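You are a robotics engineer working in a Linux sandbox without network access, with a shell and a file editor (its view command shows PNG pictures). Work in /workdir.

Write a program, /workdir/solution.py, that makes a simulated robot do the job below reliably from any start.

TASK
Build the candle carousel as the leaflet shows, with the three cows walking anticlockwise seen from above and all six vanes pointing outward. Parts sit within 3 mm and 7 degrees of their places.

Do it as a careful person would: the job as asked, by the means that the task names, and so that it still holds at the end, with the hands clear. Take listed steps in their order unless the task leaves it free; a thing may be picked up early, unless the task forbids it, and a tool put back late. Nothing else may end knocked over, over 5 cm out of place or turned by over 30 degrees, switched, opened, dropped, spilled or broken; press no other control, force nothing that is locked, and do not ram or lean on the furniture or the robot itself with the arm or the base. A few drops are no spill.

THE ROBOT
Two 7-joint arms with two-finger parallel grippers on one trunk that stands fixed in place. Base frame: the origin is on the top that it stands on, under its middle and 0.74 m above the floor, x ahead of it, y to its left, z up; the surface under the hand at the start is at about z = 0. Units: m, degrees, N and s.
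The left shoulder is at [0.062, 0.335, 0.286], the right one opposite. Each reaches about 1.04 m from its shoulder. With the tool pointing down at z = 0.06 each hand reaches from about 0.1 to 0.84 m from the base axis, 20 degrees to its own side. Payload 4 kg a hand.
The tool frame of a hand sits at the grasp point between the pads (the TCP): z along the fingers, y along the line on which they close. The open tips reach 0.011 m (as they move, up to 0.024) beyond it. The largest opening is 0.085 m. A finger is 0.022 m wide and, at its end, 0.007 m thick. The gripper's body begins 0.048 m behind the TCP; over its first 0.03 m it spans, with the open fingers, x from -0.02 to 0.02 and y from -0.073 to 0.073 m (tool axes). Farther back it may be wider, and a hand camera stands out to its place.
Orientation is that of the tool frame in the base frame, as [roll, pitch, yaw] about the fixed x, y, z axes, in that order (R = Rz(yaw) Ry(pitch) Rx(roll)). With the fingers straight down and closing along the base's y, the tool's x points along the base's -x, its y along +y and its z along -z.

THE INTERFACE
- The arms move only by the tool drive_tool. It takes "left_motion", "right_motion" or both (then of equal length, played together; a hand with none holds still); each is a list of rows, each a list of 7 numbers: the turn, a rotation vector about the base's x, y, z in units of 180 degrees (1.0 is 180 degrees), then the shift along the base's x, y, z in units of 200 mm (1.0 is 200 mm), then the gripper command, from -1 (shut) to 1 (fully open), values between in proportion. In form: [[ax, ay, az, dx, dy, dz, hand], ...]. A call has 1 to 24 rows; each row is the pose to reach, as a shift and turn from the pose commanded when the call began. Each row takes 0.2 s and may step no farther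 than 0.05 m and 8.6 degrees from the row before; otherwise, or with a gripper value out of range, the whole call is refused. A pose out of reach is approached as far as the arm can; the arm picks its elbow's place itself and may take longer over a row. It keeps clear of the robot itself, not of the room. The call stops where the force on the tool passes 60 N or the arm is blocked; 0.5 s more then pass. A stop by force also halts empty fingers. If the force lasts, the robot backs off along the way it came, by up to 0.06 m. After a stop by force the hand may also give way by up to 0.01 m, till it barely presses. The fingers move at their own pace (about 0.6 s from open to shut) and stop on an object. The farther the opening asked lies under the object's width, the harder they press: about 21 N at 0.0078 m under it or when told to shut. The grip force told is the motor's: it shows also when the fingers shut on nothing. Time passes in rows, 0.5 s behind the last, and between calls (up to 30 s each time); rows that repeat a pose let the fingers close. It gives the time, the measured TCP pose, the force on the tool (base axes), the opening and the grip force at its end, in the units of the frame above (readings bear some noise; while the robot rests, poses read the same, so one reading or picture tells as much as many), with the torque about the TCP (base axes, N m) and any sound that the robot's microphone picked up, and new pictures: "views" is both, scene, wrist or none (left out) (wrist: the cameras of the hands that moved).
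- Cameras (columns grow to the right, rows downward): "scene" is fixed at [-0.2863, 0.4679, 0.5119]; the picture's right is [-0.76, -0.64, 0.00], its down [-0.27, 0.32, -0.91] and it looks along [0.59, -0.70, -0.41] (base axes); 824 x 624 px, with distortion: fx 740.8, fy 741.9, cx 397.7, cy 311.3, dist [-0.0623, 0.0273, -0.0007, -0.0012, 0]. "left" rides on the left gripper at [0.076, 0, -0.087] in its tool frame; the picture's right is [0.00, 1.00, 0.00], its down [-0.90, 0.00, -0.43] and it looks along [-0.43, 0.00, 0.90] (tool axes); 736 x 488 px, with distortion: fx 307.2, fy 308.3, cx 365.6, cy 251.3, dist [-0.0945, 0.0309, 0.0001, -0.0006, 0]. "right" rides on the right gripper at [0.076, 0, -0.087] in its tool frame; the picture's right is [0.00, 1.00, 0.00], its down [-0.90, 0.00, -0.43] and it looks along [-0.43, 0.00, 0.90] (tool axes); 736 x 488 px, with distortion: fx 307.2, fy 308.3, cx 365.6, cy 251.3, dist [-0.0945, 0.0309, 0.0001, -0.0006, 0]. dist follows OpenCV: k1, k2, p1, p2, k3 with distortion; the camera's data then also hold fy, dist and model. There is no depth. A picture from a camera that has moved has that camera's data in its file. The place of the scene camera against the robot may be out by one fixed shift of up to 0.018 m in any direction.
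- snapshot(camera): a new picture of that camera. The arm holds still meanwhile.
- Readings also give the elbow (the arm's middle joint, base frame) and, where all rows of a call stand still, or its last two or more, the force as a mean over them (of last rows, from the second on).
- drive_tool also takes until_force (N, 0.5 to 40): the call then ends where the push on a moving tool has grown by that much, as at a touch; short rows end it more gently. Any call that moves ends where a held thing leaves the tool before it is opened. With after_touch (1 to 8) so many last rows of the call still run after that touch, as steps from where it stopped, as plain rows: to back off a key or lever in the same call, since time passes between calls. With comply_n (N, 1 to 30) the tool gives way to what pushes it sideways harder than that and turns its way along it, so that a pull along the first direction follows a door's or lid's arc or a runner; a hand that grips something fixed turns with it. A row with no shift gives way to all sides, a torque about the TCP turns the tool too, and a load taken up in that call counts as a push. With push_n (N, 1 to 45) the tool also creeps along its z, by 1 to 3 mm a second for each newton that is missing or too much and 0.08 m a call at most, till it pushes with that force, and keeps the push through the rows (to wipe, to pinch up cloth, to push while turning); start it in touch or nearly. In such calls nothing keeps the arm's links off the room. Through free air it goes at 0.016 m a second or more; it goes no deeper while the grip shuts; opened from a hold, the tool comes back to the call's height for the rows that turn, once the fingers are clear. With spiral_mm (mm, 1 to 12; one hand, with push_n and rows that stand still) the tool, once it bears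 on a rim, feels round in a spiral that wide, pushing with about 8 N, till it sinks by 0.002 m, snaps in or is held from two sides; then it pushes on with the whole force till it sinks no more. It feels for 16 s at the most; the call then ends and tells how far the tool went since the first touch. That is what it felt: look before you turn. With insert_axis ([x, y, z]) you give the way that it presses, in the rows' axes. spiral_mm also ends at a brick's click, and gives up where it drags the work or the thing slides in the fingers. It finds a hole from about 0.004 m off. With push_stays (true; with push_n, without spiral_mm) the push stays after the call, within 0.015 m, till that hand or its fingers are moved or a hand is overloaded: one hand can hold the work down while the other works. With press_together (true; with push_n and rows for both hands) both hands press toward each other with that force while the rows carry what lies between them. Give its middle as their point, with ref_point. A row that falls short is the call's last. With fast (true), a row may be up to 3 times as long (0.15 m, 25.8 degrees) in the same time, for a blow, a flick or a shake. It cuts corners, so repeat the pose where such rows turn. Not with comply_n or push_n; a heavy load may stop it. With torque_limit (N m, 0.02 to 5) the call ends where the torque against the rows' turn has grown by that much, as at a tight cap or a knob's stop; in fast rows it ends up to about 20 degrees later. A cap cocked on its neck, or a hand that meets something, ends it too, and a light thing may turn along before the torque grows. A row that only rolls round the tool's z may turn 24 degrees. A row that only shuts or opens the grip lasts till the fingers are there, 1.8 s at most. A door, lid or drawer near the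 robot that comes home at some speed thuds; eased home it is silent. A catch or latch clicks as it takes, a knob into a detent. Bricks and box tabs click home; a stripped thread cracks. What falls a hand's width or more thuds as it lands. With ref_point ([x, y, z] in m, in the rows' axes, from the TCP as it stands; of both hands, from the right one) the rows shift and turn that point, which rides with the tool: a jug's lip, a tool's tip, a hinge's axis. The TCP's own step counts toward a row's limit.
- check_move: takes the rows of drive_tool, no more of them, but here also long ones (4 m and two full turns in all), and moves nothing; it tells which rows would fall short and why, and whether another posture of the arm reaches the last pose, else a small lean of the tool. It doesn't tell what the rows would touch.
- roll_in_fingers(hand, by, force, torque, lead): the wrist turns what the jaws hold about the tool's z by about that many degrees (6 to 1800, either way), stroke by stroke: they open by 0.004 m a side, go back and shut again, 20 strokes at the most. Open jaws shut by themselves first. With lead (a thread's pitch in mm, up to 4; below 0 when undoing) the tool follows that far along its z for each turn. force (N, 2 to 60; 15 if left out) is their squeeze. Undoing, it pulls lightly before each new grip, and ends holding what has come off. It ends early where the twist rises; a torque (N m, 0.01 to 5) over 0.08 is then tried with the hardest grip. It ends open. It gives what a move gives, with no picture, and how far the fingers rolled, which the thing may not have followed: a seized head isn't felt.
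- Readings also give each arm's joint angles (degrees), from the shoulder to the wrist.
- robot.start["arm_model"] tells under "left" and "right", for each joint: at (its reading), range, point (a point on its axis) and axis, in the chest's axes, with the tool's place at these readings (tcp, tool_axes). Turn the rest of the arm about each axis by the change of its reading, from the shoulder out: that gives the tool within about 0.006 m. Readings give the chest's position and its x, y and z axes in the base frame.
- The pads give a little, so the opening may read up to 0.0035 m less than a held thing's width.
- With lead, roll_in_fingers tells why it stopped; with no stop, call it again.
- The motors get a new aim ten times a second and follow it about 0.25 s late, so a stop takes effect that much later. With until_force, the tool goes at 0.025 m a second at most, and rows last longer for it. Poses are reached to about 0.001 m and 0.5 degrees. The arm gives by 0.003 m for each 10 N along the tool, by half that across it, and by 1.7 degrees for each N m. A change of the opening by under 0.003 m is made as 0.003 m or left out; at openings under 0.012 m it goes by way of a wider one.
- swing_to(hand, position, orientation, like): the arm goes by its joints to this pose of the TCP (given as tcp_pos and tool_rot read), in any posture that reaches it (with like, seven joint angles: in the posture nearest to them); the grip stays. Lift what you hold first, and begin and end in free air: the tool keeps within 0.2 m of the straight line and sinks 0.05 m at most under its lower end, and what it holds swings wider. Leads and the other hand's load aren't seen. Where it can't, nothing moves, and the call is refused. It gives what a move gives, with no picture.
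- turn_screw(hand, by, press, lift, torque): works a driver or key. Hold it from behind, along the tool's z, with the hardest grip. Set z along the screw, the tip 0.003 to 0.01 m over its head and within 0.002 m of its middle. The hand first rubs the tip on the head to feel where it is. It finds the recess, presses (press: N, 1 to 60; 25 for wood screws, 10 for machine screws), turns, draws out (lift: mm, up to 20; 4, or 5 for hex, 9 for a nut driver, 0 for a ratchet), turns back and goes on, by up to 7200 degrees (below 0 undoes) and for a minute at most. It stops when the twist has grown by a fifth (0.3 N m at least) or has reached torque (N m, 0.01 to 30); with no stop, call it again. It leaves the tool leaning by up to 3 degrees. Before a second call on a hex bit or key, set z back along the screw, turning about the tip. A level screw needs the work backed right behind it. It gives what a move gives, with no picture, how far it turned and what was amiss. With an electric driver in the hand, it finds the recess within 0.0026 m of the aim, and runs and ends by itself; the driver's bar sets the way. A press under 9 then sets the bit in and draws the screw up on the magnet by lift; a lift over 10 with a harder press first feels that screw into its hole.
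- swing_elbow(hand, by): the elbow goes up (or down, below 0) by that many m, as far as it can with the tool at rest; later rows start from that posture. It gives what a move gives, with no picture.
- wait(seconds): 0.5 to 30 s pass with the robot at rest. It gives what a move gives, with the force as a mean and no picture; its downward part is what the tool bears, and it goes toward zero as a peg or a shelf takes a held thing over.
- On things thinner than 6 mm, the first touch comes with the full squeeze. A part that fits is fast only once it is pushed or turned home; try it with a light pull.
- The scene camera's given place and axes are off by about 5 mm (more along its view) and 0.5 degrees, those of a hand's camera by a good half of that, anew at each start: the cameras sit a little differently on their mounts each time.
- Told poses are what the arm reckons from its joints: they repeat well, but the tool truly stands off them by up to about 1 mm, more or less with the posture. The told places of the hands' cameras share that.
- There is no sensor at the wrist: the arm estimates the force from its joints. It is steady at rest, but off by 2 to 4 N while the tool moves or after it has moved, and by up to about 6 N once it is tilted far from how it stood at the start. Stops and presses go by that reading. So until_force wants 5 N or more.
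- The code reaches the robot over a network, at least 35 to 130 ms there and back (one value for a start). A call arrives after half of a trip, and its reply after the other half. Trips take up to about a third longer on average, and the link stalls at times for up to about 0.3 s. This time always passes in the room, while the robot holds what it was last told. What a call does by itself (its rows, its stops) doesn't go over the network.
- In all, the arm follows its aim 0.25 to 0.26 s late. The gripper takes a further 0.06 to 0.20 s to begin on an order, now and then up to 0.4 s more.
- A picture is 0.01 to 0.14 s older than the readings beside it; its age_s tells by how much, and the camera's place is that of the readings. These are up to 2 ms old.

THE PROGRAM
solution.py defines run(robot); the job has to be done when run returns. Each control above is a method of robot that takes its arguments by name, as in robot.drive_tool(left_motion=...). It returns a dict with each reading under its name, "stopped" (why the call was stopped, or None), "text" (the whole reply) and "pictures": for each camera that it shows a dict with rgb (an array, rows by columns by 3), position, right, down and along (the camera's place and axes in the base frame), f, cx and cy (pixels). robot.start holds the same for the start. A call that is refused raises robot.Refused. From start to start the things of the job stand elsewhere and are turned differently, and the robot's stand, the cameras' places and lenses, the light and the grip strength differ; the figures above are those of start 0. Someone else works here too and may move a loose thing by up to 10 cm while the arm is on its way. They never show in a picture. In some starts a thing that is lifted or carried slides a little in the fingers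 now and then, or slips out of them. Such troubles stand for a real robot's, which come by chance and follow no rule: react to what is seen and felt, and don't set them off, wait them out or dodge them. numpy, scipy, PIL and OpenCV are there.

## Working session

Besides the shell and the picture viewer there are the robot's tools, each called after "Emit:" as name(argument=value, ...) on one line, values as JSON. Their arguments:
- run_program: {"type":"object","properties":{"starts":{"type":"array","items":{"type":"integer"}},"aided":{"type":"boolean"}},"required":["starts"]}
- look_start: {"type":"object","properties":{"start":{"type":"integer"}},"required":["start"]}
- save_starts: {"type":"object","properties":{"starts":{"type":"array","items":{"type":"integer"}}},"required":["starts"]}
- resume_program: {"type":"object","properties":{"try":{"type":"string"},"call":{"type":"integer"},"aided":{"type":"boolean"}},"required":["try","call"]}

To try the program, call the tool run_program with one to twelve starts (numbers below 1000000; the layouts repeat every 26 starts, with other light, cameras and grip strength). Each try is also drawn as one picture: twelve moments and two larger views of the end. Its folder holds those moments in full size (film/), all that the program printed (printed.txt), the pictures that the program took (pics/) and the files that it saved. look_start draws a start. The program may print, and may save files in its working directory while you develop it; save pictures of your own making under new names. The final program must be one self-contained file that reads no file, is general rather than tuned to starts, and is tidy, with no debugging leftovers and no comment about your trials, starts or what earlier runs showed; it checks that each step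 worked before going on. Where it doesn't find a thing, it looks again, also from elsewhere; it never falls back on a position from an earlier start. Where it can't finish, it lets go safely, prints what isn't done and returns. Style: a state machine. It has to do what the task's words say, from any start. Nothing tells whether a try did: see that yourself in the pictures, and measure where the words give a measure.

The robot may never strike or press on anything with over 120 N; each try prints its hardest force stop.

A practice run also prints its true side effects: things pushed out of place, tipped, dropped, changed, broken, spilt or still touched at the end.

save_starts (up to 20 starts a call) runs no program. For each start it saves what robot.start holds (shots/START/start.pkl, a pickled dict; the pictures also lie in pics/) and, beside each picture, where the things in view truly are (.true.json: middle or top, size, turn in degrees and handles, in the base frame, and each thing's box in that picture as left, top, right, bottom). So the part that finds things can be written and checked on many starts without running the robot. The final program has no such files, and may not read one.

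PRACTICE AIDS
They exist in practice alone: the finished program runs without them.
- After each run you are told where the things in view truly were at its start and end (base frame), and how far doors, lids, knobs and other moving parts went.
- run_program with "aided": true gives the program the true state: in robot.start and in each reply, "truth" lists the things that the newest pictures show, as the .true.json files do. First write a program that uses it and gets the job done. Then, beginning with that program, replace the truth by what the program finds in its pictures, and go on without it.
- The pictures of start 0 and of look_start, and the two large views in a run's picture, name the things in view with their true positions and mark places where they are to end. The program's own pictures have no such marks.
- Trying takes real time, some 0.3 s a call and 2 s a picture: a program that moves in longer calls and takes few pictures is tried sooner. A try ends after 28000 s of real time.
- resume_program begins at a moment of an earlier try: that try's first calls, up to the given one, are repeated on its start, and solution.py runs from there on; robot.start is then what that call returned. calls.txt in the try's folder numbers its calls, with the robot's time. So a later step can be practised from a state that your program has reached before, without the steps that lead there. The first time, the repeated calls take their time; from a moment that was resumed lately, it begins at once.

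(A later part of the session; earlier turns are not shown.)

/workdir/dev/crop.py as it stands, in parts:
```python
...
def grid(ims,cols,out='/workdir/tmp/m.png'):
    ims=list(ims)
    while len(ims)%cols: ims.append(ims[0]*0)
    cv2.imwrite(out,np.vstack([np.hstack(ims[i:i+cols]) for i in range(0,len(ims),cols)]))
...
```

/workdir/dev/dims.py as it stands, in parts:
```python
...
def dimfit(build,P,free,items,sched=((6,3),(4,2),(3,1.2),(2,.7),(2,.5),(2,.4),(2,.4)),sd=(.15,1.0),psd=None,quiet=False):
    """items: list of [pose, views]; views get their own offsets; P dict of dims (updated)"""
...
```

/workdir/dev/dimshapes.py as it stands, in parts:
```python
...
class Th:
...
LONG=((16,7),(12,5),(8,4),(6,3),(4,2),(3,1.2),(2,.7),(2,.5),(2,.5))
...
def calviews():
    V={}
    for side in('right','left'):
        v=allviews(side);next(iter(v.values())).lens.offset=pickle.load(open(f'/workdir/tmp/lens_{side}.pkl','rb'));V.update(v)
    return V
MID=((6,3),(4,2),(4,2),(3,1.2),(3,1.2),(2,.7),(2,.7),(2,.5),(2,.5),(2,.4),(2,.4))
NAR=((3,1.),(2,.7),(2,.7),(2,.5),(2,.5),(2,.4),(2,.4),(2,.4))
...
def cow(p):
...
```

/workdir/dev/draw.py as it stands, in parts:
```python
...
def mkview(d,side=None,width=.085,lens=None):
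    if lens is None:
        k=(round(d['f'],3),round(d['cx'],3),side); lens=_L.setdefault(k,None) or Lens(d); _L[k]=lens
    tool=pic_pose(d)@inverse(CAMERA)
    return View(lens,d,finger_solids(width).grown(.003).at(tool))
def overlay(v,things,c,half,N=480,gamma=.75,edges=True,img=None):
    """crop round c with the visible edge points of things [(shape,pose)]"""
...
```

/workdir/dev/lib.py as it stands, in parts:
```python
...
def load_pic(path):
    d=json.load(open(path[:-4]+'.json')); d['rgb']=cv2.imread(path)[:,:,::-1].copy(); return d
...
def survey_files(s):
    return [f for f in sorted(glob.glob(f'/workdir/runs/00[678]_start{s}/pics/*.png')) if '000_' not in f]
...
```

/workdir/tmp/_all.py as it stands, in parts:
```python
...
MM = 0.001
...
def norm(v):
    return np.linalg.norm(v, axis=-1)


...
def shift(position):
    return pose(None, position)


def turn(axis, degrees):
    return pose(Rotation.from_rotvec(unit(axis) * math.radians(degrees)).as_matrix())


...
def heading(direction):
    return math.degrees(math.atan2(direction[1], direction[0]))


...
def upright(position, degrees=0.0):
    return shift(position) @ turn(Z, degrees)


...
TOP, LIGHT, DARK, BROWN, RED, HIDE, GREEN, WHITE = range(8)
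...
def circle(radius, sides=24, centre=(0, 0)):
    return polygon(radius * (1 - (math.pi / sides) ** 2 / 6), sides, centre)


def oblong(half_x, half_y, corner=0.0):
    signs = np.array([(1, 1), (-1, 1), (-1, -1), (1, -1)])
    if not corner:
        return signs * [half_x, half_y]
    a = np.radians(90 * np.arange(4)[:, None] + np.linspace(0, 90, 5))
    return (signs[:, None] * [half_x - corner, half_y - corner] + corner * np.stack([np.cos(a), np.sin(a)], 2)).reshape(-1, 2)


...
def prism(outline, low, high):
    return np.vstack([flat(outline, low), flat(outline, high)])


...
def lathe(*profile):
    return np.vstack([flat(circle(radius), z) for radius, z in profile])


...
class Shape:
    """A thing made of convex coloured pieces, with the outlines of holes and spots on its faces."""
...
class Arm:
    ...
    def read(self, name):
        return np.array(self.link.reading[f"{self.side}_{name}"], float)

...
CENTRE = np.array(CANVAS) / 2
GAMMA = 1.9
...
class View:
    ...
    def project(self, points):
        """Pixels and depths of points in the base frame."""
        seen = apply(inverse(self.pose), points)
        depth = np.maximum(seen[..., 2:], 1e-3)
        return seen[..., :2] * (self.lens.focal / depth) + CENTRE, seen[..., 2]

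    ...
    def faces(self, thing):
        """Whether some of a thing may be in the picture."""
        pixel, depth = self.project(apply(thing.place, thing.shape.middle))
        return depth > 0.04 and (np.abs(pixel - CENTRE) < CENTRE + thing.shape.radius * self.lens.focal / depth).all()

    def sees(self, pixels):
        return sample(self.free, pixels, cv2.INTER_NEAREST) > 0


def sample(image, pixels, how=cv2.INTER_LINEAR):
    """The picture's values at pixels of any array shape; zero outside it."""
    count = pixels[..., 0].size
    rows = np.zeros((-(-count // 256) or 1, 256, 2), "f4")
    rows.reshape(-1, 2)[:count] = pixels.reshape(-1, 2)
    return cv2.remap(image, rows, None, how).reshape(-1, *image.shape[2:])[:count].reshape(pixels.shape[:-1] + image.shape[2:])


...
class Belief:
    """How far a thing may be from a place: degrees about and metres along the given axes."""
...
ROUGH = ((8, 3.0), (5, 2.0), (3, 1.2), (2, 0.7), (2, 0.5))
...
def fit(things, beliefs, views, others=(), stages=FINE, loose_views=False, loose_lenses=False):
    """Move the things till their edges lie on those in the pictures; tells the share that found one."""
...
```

View /workdir/tmp/m2.png

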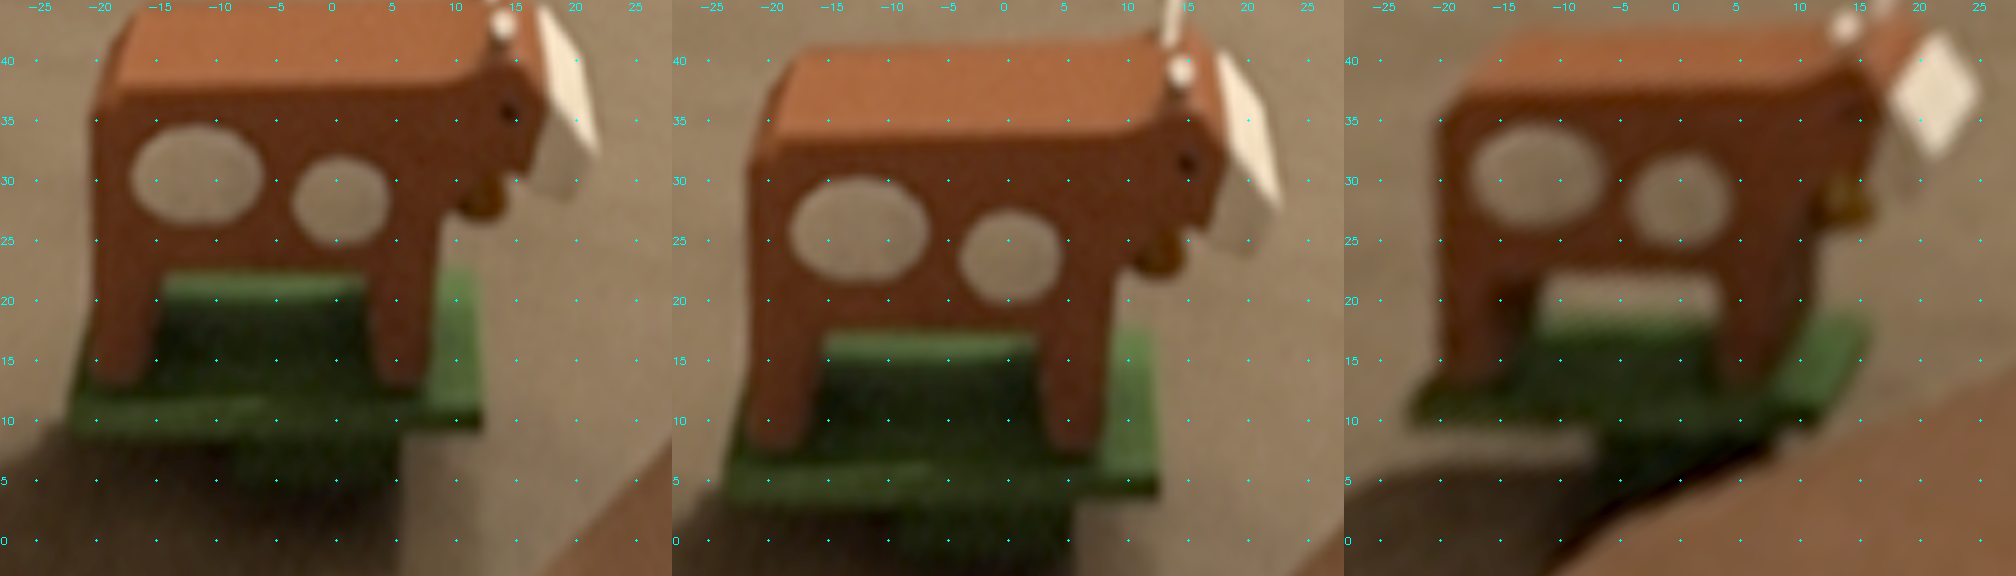

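View /workdir/tmp/m3.png

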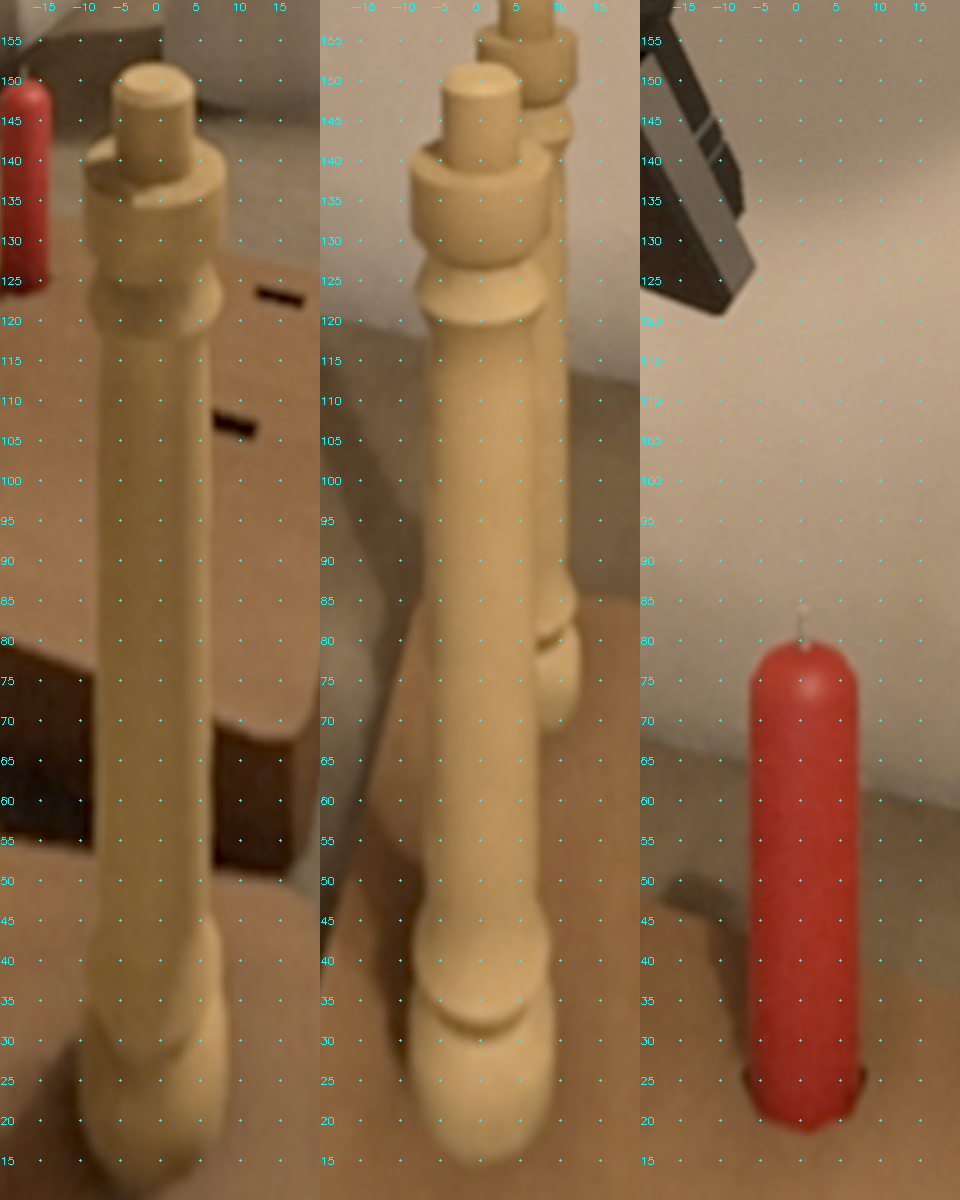

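```bash
cd /workdir; cat >> dev/dimshapes.py <<'E'
PW=dict(w=5.7,zp=3,x0=-18.7,x1=10,zb=13,zt=28,c=2,hz0=18,hx1=17.5,hz1=21.5,hx2=19,hz2=27.5,hx3=15,hz3=30,mx0=19,mz0=27.5,mx1=23.3,mz1=23,mx2=21,mz2=19,mx3=17.3,mz3=21.5,mw=6,
  p0=-20.5,p1=13.5,pw=7,tl=7,tw=3,L=9,l0=-18.3,l1=-14.3,lt=1,l2=4.7,l3=9,s0x=-10,s0z=21.3,s0a=5.4,s0b=4,s1x=2,s1z=19.3,s1a=4,s1b=3.7)
def pillar(p):
    return Shape([(LIGHT,lathe((p['rp'],p['zs']),(p['rp'],p['zt']-p['c']),(p['rp']-p['c'],p['zt']))),
      (LIGHT,lathe((6.5,p['zc']-2.5),(p['rc'],p['zc']),(p['rc'],p['zs']))),(LIGHT,lathe((6.5,p['zb']-4),(p['rb'],p['zb']),(6.5,p['zb']+4))),
      (LIGHT,lathe((p['r'],10),(p['r'],p['zs']-5))),(LIGHT,lathe((6.5,p['zb2']-4),(p['rb'],p['zb2']),(6.5,p['zb2']+4))),(LIGHT,lathe((p['rc'],0),(p['rc'],p['zc2']),(6.5,p['zc2']+2.5)))])
PL=dict(rp=5,zs=115,zt=126,c=1,zc=107,rc=9,zb=99,rb=8.5,r=7,zb2=16,zc2=8)
def candle(p): return Shape([(RED,lathe((p['r'],12),(p['r'],p['z1']),(p['r2'],p['z2']),(p['r3'],p['z3'])))])
PK=dict(r=7,z1=61,r2=5.5,z2=64.5,r3=2,z3=66.5)
def slab(p): return Shape([(BROWN,prism(oblong(p['x'],p['y'],p['c']),0,p['h']))])
E
cat > tmp/a.py <<'E'
exec(open('/workdir/dev/dimshapes.py').read())
V=calviews();ims=[]
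cs=[((.246,-.184),108,(8,13,17,22,32,28,35)),((.139,-.078),38,(60,65,70,75,45,50,55)),((.112,-.01),-64,(45,50,55,60,75))]
it=[[upright((*c,.009),y)@shift((-.0015,0,0)),[V[n] for n in ns]] for c,y,ns in cs]
for i in it[1:]:
    best=[]
    for fl in(0,180):
        t=Th(cow(PW),i[0]@shift((.0015,0,0))@turn(Z,fl)@shift((-.0015,0,0)));best.append((fit([t],[Belief(t.place,2,.002)],i[1],stages=ROUGH)[0],fl,t.place))
    print([b[:2] for b in best]);i[0]=max(best,key=lambda b:b[0])[2]
dimfit(cow,PW,[],it,sched=MID[:5],sd=(.05,.3),quiet=True);dimfit(cow,PW,[k for k in PW if k not in('c','lt','hz0')],it,sched=NAR,sd=(.05,.3),psd=[.002,.002,1,1,1,1e-4])
S=cow(PW);print(S.points.min(0),S.points.max(0),[i[0][:3,2:].T for i in it])
ims+=[overlay(V[n],[(S,it[0][0])],(.246,-.184,.02),.034) for n in(8,13,17,22)]
it=[[upright((.412,-.253,.024)),[V[n] for n in(79,84,89,96,101,106,17,35)]],[upright((.425,-.308,.024)),[V[n] for n in(79,84,96,101,106,35)]]]
dimfit(pillar,PL,['rp','zs','zt','zc','rc','zb','rb','r','zb2','zc2'],it,sched=NAR,sd=(.05,.3),psd=[.02,.02,1e-4,1,1,1e-5]);print([i[0][:3,2:].T for i in it])
ims+=[overlay(V[n],[(pillar(PL),it[0][0])],(.412,-.253,.09),.08) for n in(84,89)]
it=[[upright((.274,-.343,.012)),[V[n] for n in(79,84,89,96,101,106,17,35)]],[upright((.334,-.344,.012)),[V[n] for n in(79,84,96,101,106,35)]]]
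dimfit(candle,PK,['r','z1','z2','z3'],it,sched=NAR,sd=(.05,.3),psd=[.02,.02,1e-4,1,1,1e-5]);print([i[0][:3,2:].T for i in it])
ims+=[overlay(V[n],[(candle(PK),it[0][0])],(.274,-.343,.05),.05) for n in(101,106)]
grid(ims,4)
# top mosaic of start 2 from the survey
vs=[mkview(load_pic(f),f.split('_')[-1][:-4]) for f in survey_files(2)]
u,w=np.meshgrid(np.arange(.62,-.55,-.0007),np.arange(.7,-.02,-.0007));P=np.stack([w,u,u*0+.024],-1)
st=[]
for v in vs:
    px,d=v.project(P);im=sample(v.rgb,px).astype('f2');im[~v.sees(px)|(d<.05)]=np.nan;st.append(im)
st=np.array(st);m=np.vstack([np.nanmedian(st[:,i:i+50].astype('f4'),0) for i in range(0,len(P),50)]);m=(255*(np.nan_to_num(m)/255)**.7).astype(np.uint8)[:,:,::-1].copy()
for x in np.arange(0,.7,.1):
    for y in np.arange(-.5,.61,.1): cv2.circle(m,(int((.62-y)/.0007),int((.7-x)/.0007)),2,(255,255,0),-1)
cv2.imwrite('/workdir/tmp/m2.png',m)
E
time python3 tmp/a.py 2>&1 | grep -v -i warn| cut -c1-900
```

```text
  st=np.array(st);m=np.vstack([np.nanmedian(st[:,i:i+50].astype('f4'),0) for i in range(0,len(P),50)]);m=(255*(np.nan_to_num(m)/255)**.7).astype(np.uint8)[:,:,::-1].copy()
[(np.float64(0.6271659885563942), 0), (np.float64(0.4218379992846979), 180)]
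[(np.float64(0.6406840331794461), 0), (np.float64(0.45232121304024836), 180)]
w=5.72±0.01 zp=2.75±0.04 x0=-18.66±0.08 x1=10.44±0.08 zb=12.26±0.05 zt=27.98±0.04 hx1=18.58±0.28 hz1=20.85±0.17 hx2=19.79±0.08 hz2=27.30±0.06 hx3=16.53±0.08 hz3=30.26±0.06 mx0=19.81±0.08 mz0=27.31±0.06 mx1=23.39±0.08 mz1=22.67±0.06 mx2=21.25±0.11 mz2=18.29±0.09 mx3=17.75±0.12 mz3=18.97±0.19 mw=5.97±0.02 p0=-20.79±0.08 p1=14.16±0.08 pw=6.86±0.02 tl=7.08±0.06 tw=3.05±0.08 L=8.42±0.10 l0=-18.31±0.11 l1=-14.76±0.09 l2=5.63±0.09 l3=9.19±0.09 s0x=-9.71±0.09 s0z=20.76±0.05 s0a=5.22±0.06 s0b=3.92±0.05 s1x=2.26±0.09 s1z=18.55±0.06 s1a=3.76±0.06 s1b=3.39±0.06
rms 0.291 support [0.61, 0.78, 0.71, 0.57, 0.71, 0.71, 0.61, 0.66, 0.7, 0.65, 0.79, 0.65, 0.71, 0.85, 0.8, 0.75, 0.7, 0.67, 0.62]
[-0.0208 -0.0069 -0.0084] [0.0234 0.0069 0.0303] [array([[ 0.    , -0.0093,  1.    ],
       [ 0.2469, -0.1855,  0.0101]]), array([[-0.0124, -0.003 ,  0.9999],
       [ 0.1386, -0.08  ,  0.0096]]), array([[-0.009 ,  0.0127,  0.9999],
       [ 0.1127, -0.0098,  0.0095]])]
rp=4.90±0.03 zs=115.08±0.12 zt=125.94±0.13 zc=106.91±0.13 rc=8.96±0.03 zb=99.13±0.13 rb=8.44±0.05 r=7.01±0.02 zb2=16.06±0.13 zc2=5.77±0.13
rms 0.292 support [0.7, 0.75, 0.72, 0.67, 0.66, 0.69, 0.73, 0.76, 0.47, 0.69, 0.64]
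[array([[-0.0007,  0.001 ,  1.    ],
       [ 0.4127, -0.2541,  0.024 ]]), array([[-0.0001,  0.0007,  1.    ],
       [ 0.4247, -0.3089,  0.024 ]])]
r=6.98±0.02 z1=62.43±0.18 z2=65.36±0.09 z3=66.41±0.39
rms 0.242 support [0.82, 0.93, 0.81, 0.65, 0.87, 0.81, 1.0, 0.97, 0.75, 0.89, 0.59, 0.77, 0.83, 0.96]
[array([[-0.0002,  0.0032,  1.    ],
       [ 0.274 , -0.3436,  0.012 ]]), array([[ 0.0001,  0.0007,  1.    ],
       [ 0.3339, -0.3443,  0.012 ]])]
real	0m9.163s
user	0m10.778s
sys	0m0.553s
```

View /workdir/tmp/m.png

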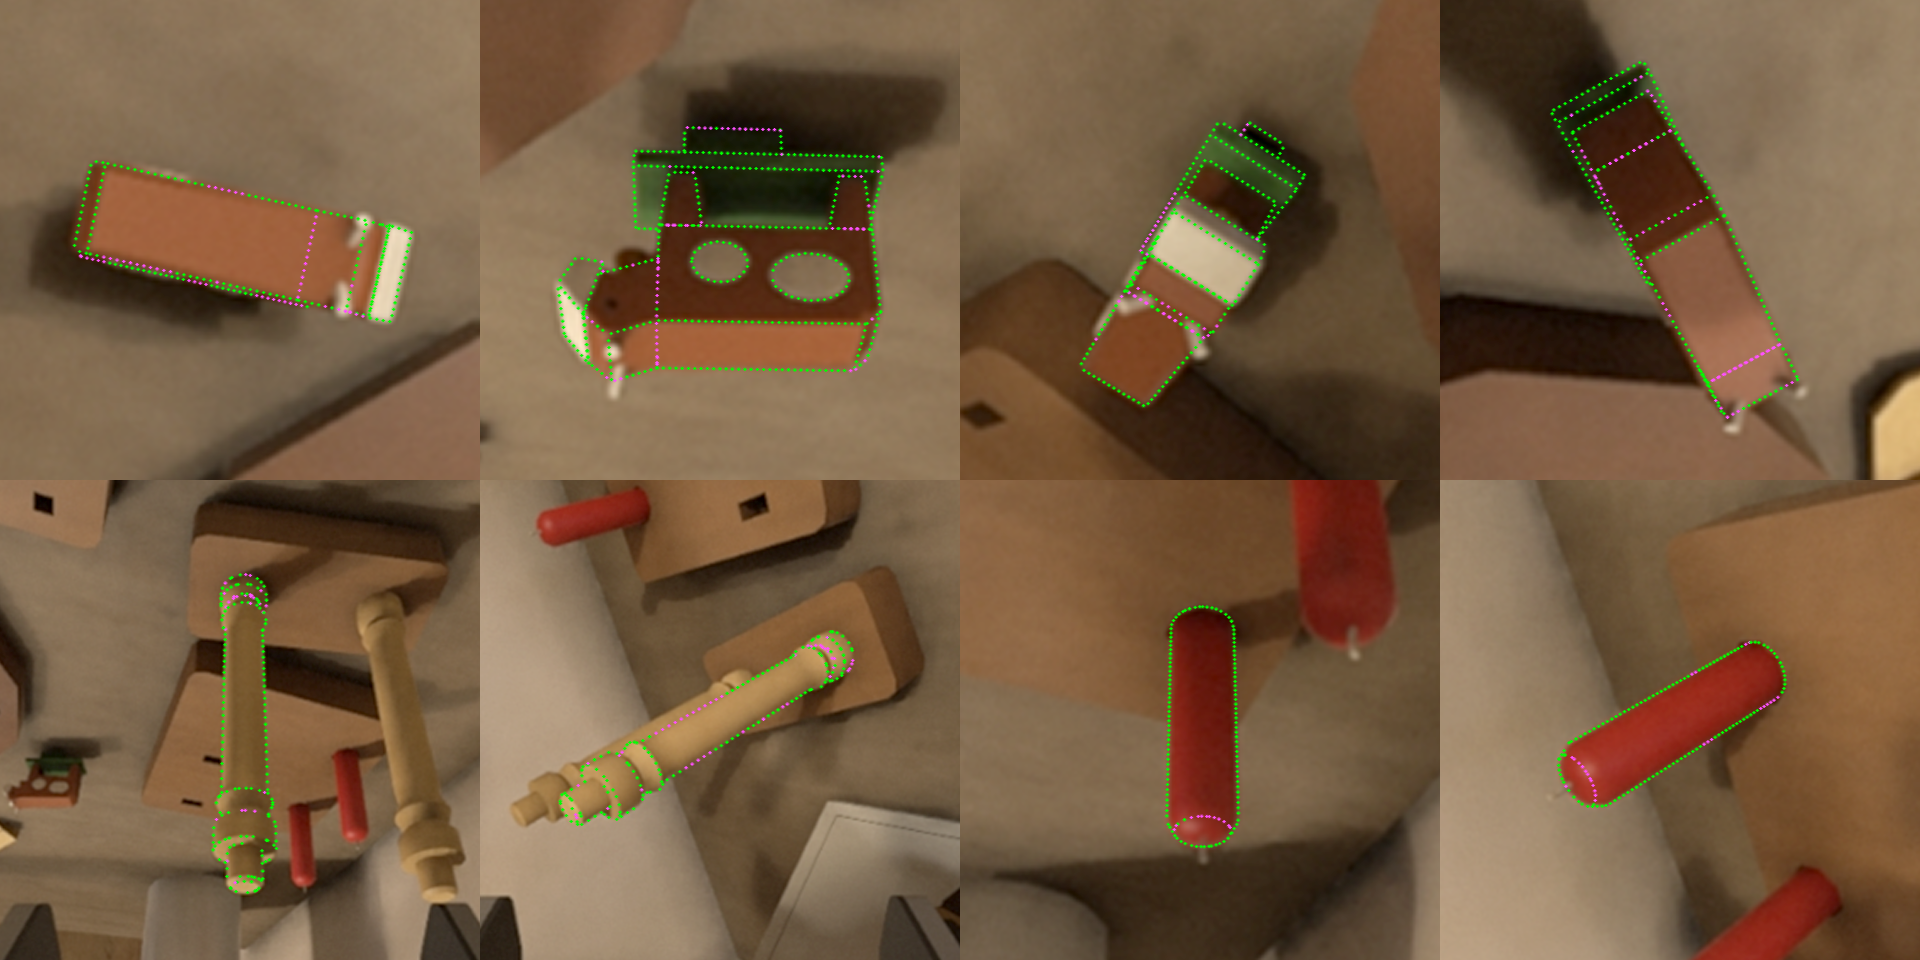

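View /workdir/tmp/m2.png

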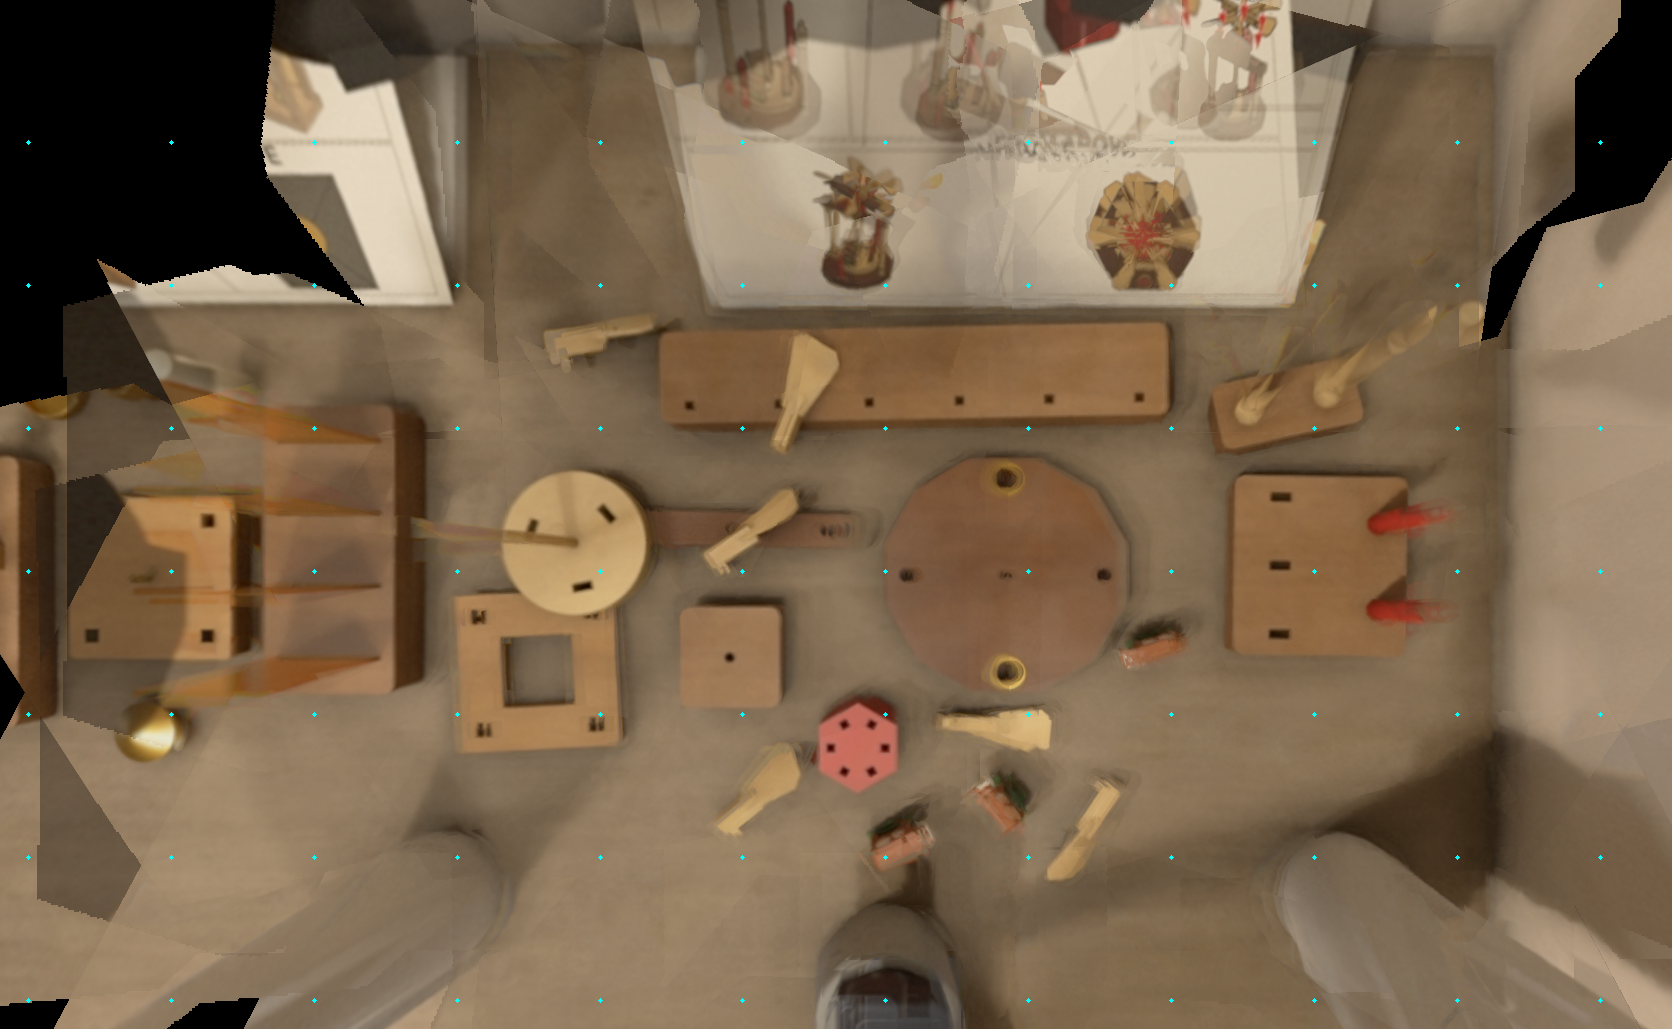

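```bash
cd /workdir
cat > tmp/a.py <<'E'
exec(open('/workdir/dev/dimshapes.py').read())
V=calviews();ims=[]
vs=[mkview(load_pic(f),f.split('_')[-1][:-4]) for f in survey_files(2)]
allv=vs+list(V.values())
def M(u,w): return (.7-w*.0007,.62-u*.0007,0)
for name,c,yaw,P in(('rack',M(915,373),-89,dict(x=178,y=33,c=6,h=24)),('block',M(1319,565),-91,dict(x=61,y=62,c=6,h=24)),('pblock',(.4187,-.2815,0),-77,dict(x=51,y=23,c=6,h=24)),
   ('stand',M(730,656),-89,dict(x=35,y=35,c=6,h=24)),('frame',M(540,670),-88,dict(x=57,y=57,c=3,h=12)),('panes',M(335,548),-90,dict(x=46,y=100,c=6,h=40))):
    t=Th(slab(P),upright(c,yaw));u=[v for v in allv if v.faces(t)];it=[[t.place,u]];print(name)
    dimfit(slab,P,list(P),it,sched=LONG[1:],sd=(.05,.3),psd=[1e-4,1e-4,1,1,1,1e-5],quiet=True);print({k:round(float(x),1) for k,x in P.items()},it[0][0][:3,3],heading(it[0][0][:3,0]))
    u=sorted([v for v in vs if v.faces(t)],key=lambda v:norm(v.project(np.array(c))[0]-CENTRE))
    ims+=[overlay(u[2],[(slab(P),it[0][0])],c,max(P['x'],P['y'])*1.3*MM,N=640)]
grid(ims,3)
E
time python3 tmp/a.py 2>&1 | grep -v -i warn| cut -c1-900
```

```text
rack
{'x': 177.8, 'y': 32.0, 'c': 6.3, 'h': 23.5} [ 0.4395 -0.0188  0.0001] -88.95599349903785
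block
{'x': 60.1, 'y': 62.6, 'c': 6.8, 'h': 23.6} [ 0.3042 -0.3042  0.0001] -90.81802942822743
pblock
{'x': 50.1, 'y': 23.0, 'c': 6.9, 'h': 23.4} [ 0.4186 -0.2817  0.0001] -77.52812064503371
stand
{'x': 35.0, 'y': 34.9, 'c': 6.4, 'h': 23.3} [0.2399 0.1101 0.0001] -90.05061028851873
frame
{'x': 56.5, 'y': 56.6, 'c': 4.3, 'h': 11.6} [0.2284 0.2489 0.0001] -87.10483575553525
panes
{'x': 48.9, 'y': 98.3, 'c': 6.5, 'h': 38.4} [0.3157 0.3874 0.0001] -90.09868566567071
real	0m6.547s
user	0m11.880s
sys	0m0.146s
```

View /workdir/tmp/m.png

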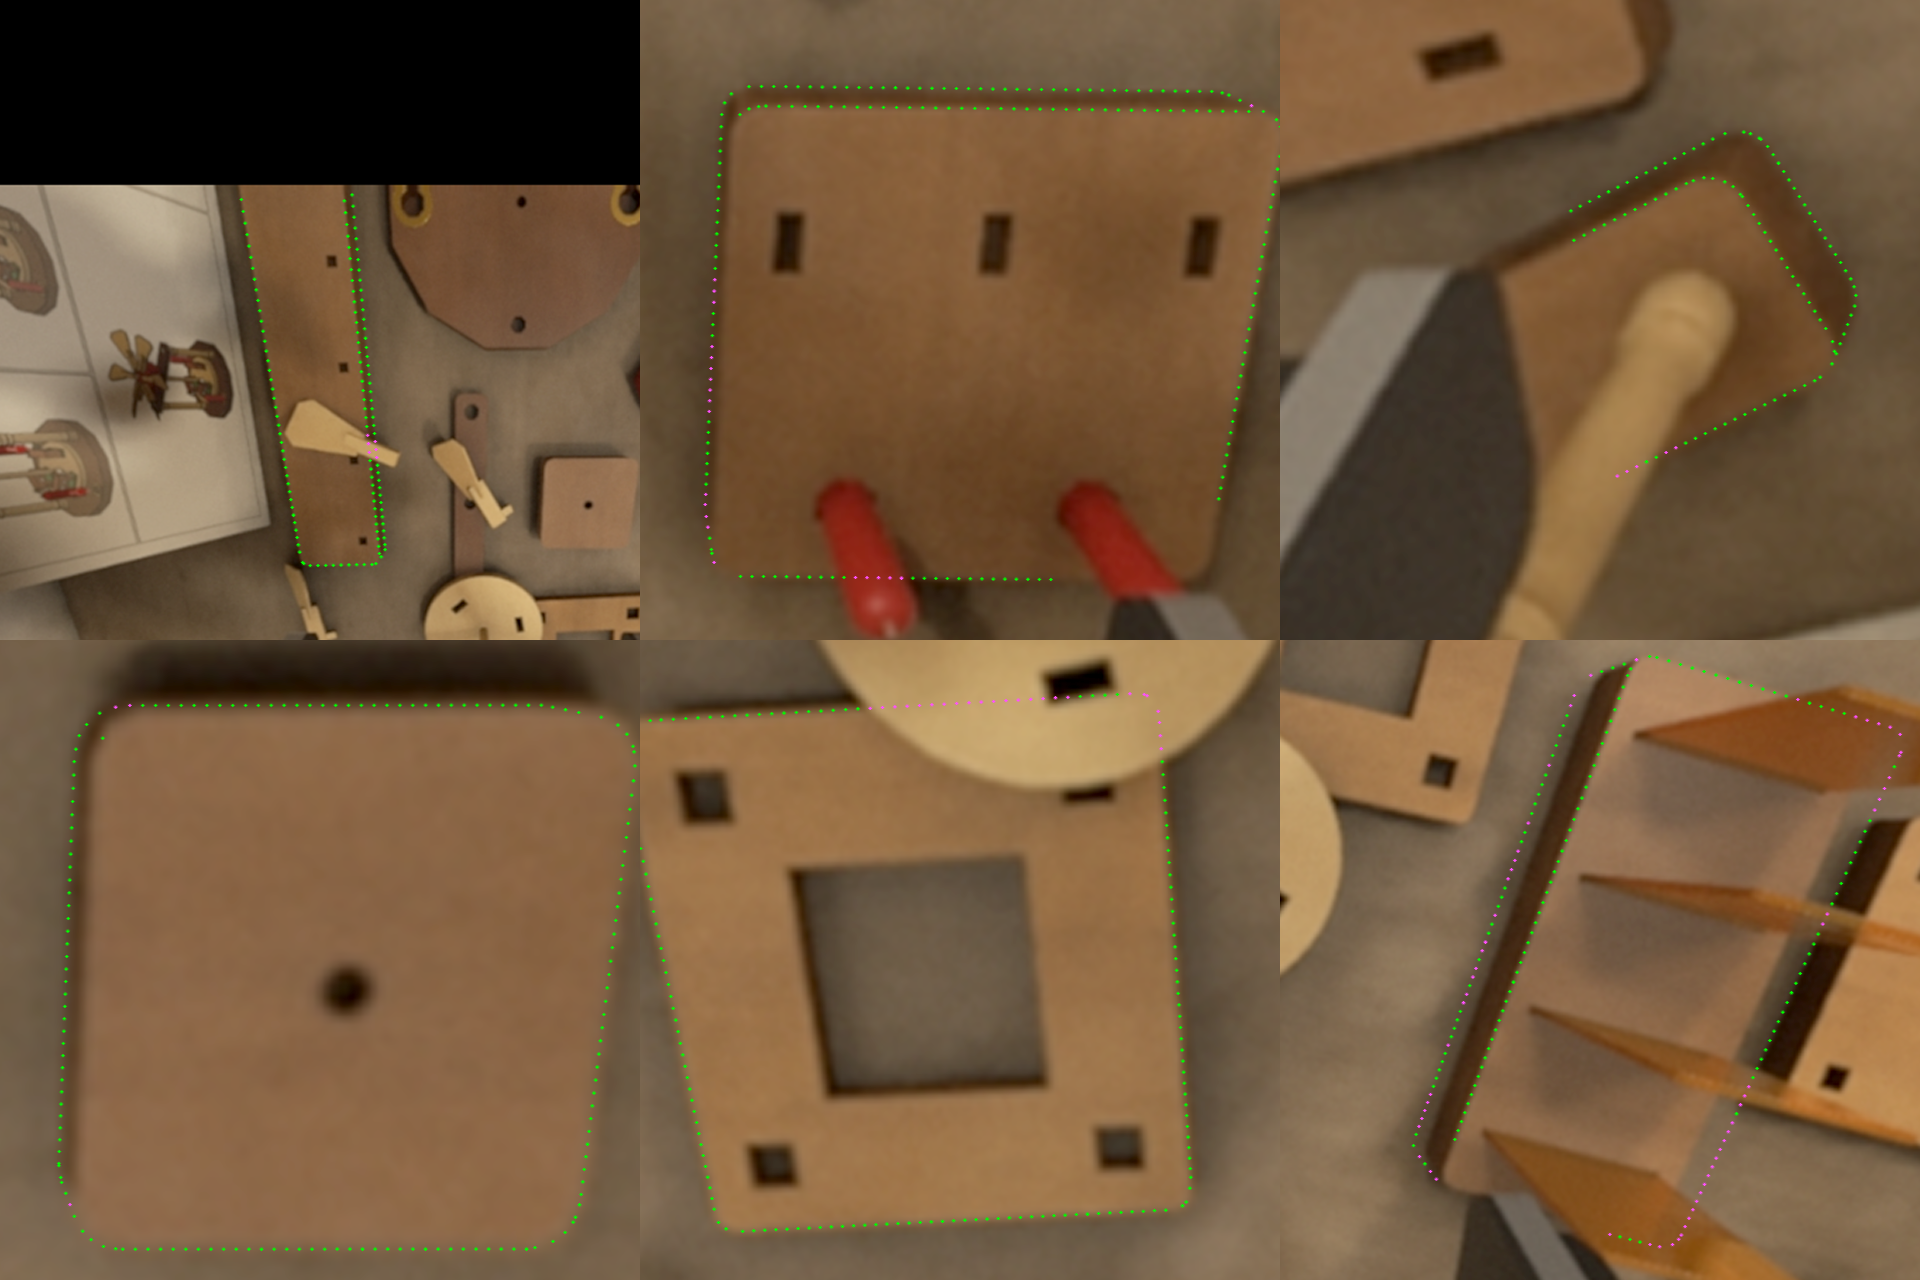

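```bash
cd /workdir; cat > tmp/a.py <<'E'
exec(open('/workdir/dev/dimshapes.py').read())
import warnings;warnings.simplefilter('ignore')
k=.00175
u,w=np.meshgrid(np.arange(.52,-.6,-k),np.arange(.62,.0,-k));P=np.stack([w,u,u*0+.02],-1);ims=[]
for s in range(26):
    _L.clear();vs=[mkview(load_pic(f),f.split('_')[-1][:-4]) for f in survey_files(s)];st=[]
    for v in vs:
        px,d=v.project(P);im=sample(v.rgb,px).astype('f4');im[~v.sees(px)|(d<.05)]=np.nan;st.append(im)
    st=np.sort(np.array(st),0);n=np.isfinite(st).sum(0);m=np.take_along_axis(st,(n//2)[None],0)[0];m=(255*(np.nan_to_num(m)/255)**.75).astype(np.uint8)[:,:,::-1].copy()
    cv2.putText(m,str(s),(5,25),0,.8,(0,255,255),2)
    for x in np.arange(0,.6,.1):
        for y in np.arange(-.5,.51,.1): cv2.circle(m,(int((.52-y)/k),int((.62-x)/k)),1,(255,255,0),-1)
    ims.append(m)
grid(ims[:15],3,'/workdir/tmp/lay0.png');grid(ims[15:],3,'/workdir/tmp/lay1.png')
E
time python3 tmp/a.py
```

```text
real	0m10.933s
user	0m11.871s
sys	0m0.745s
```

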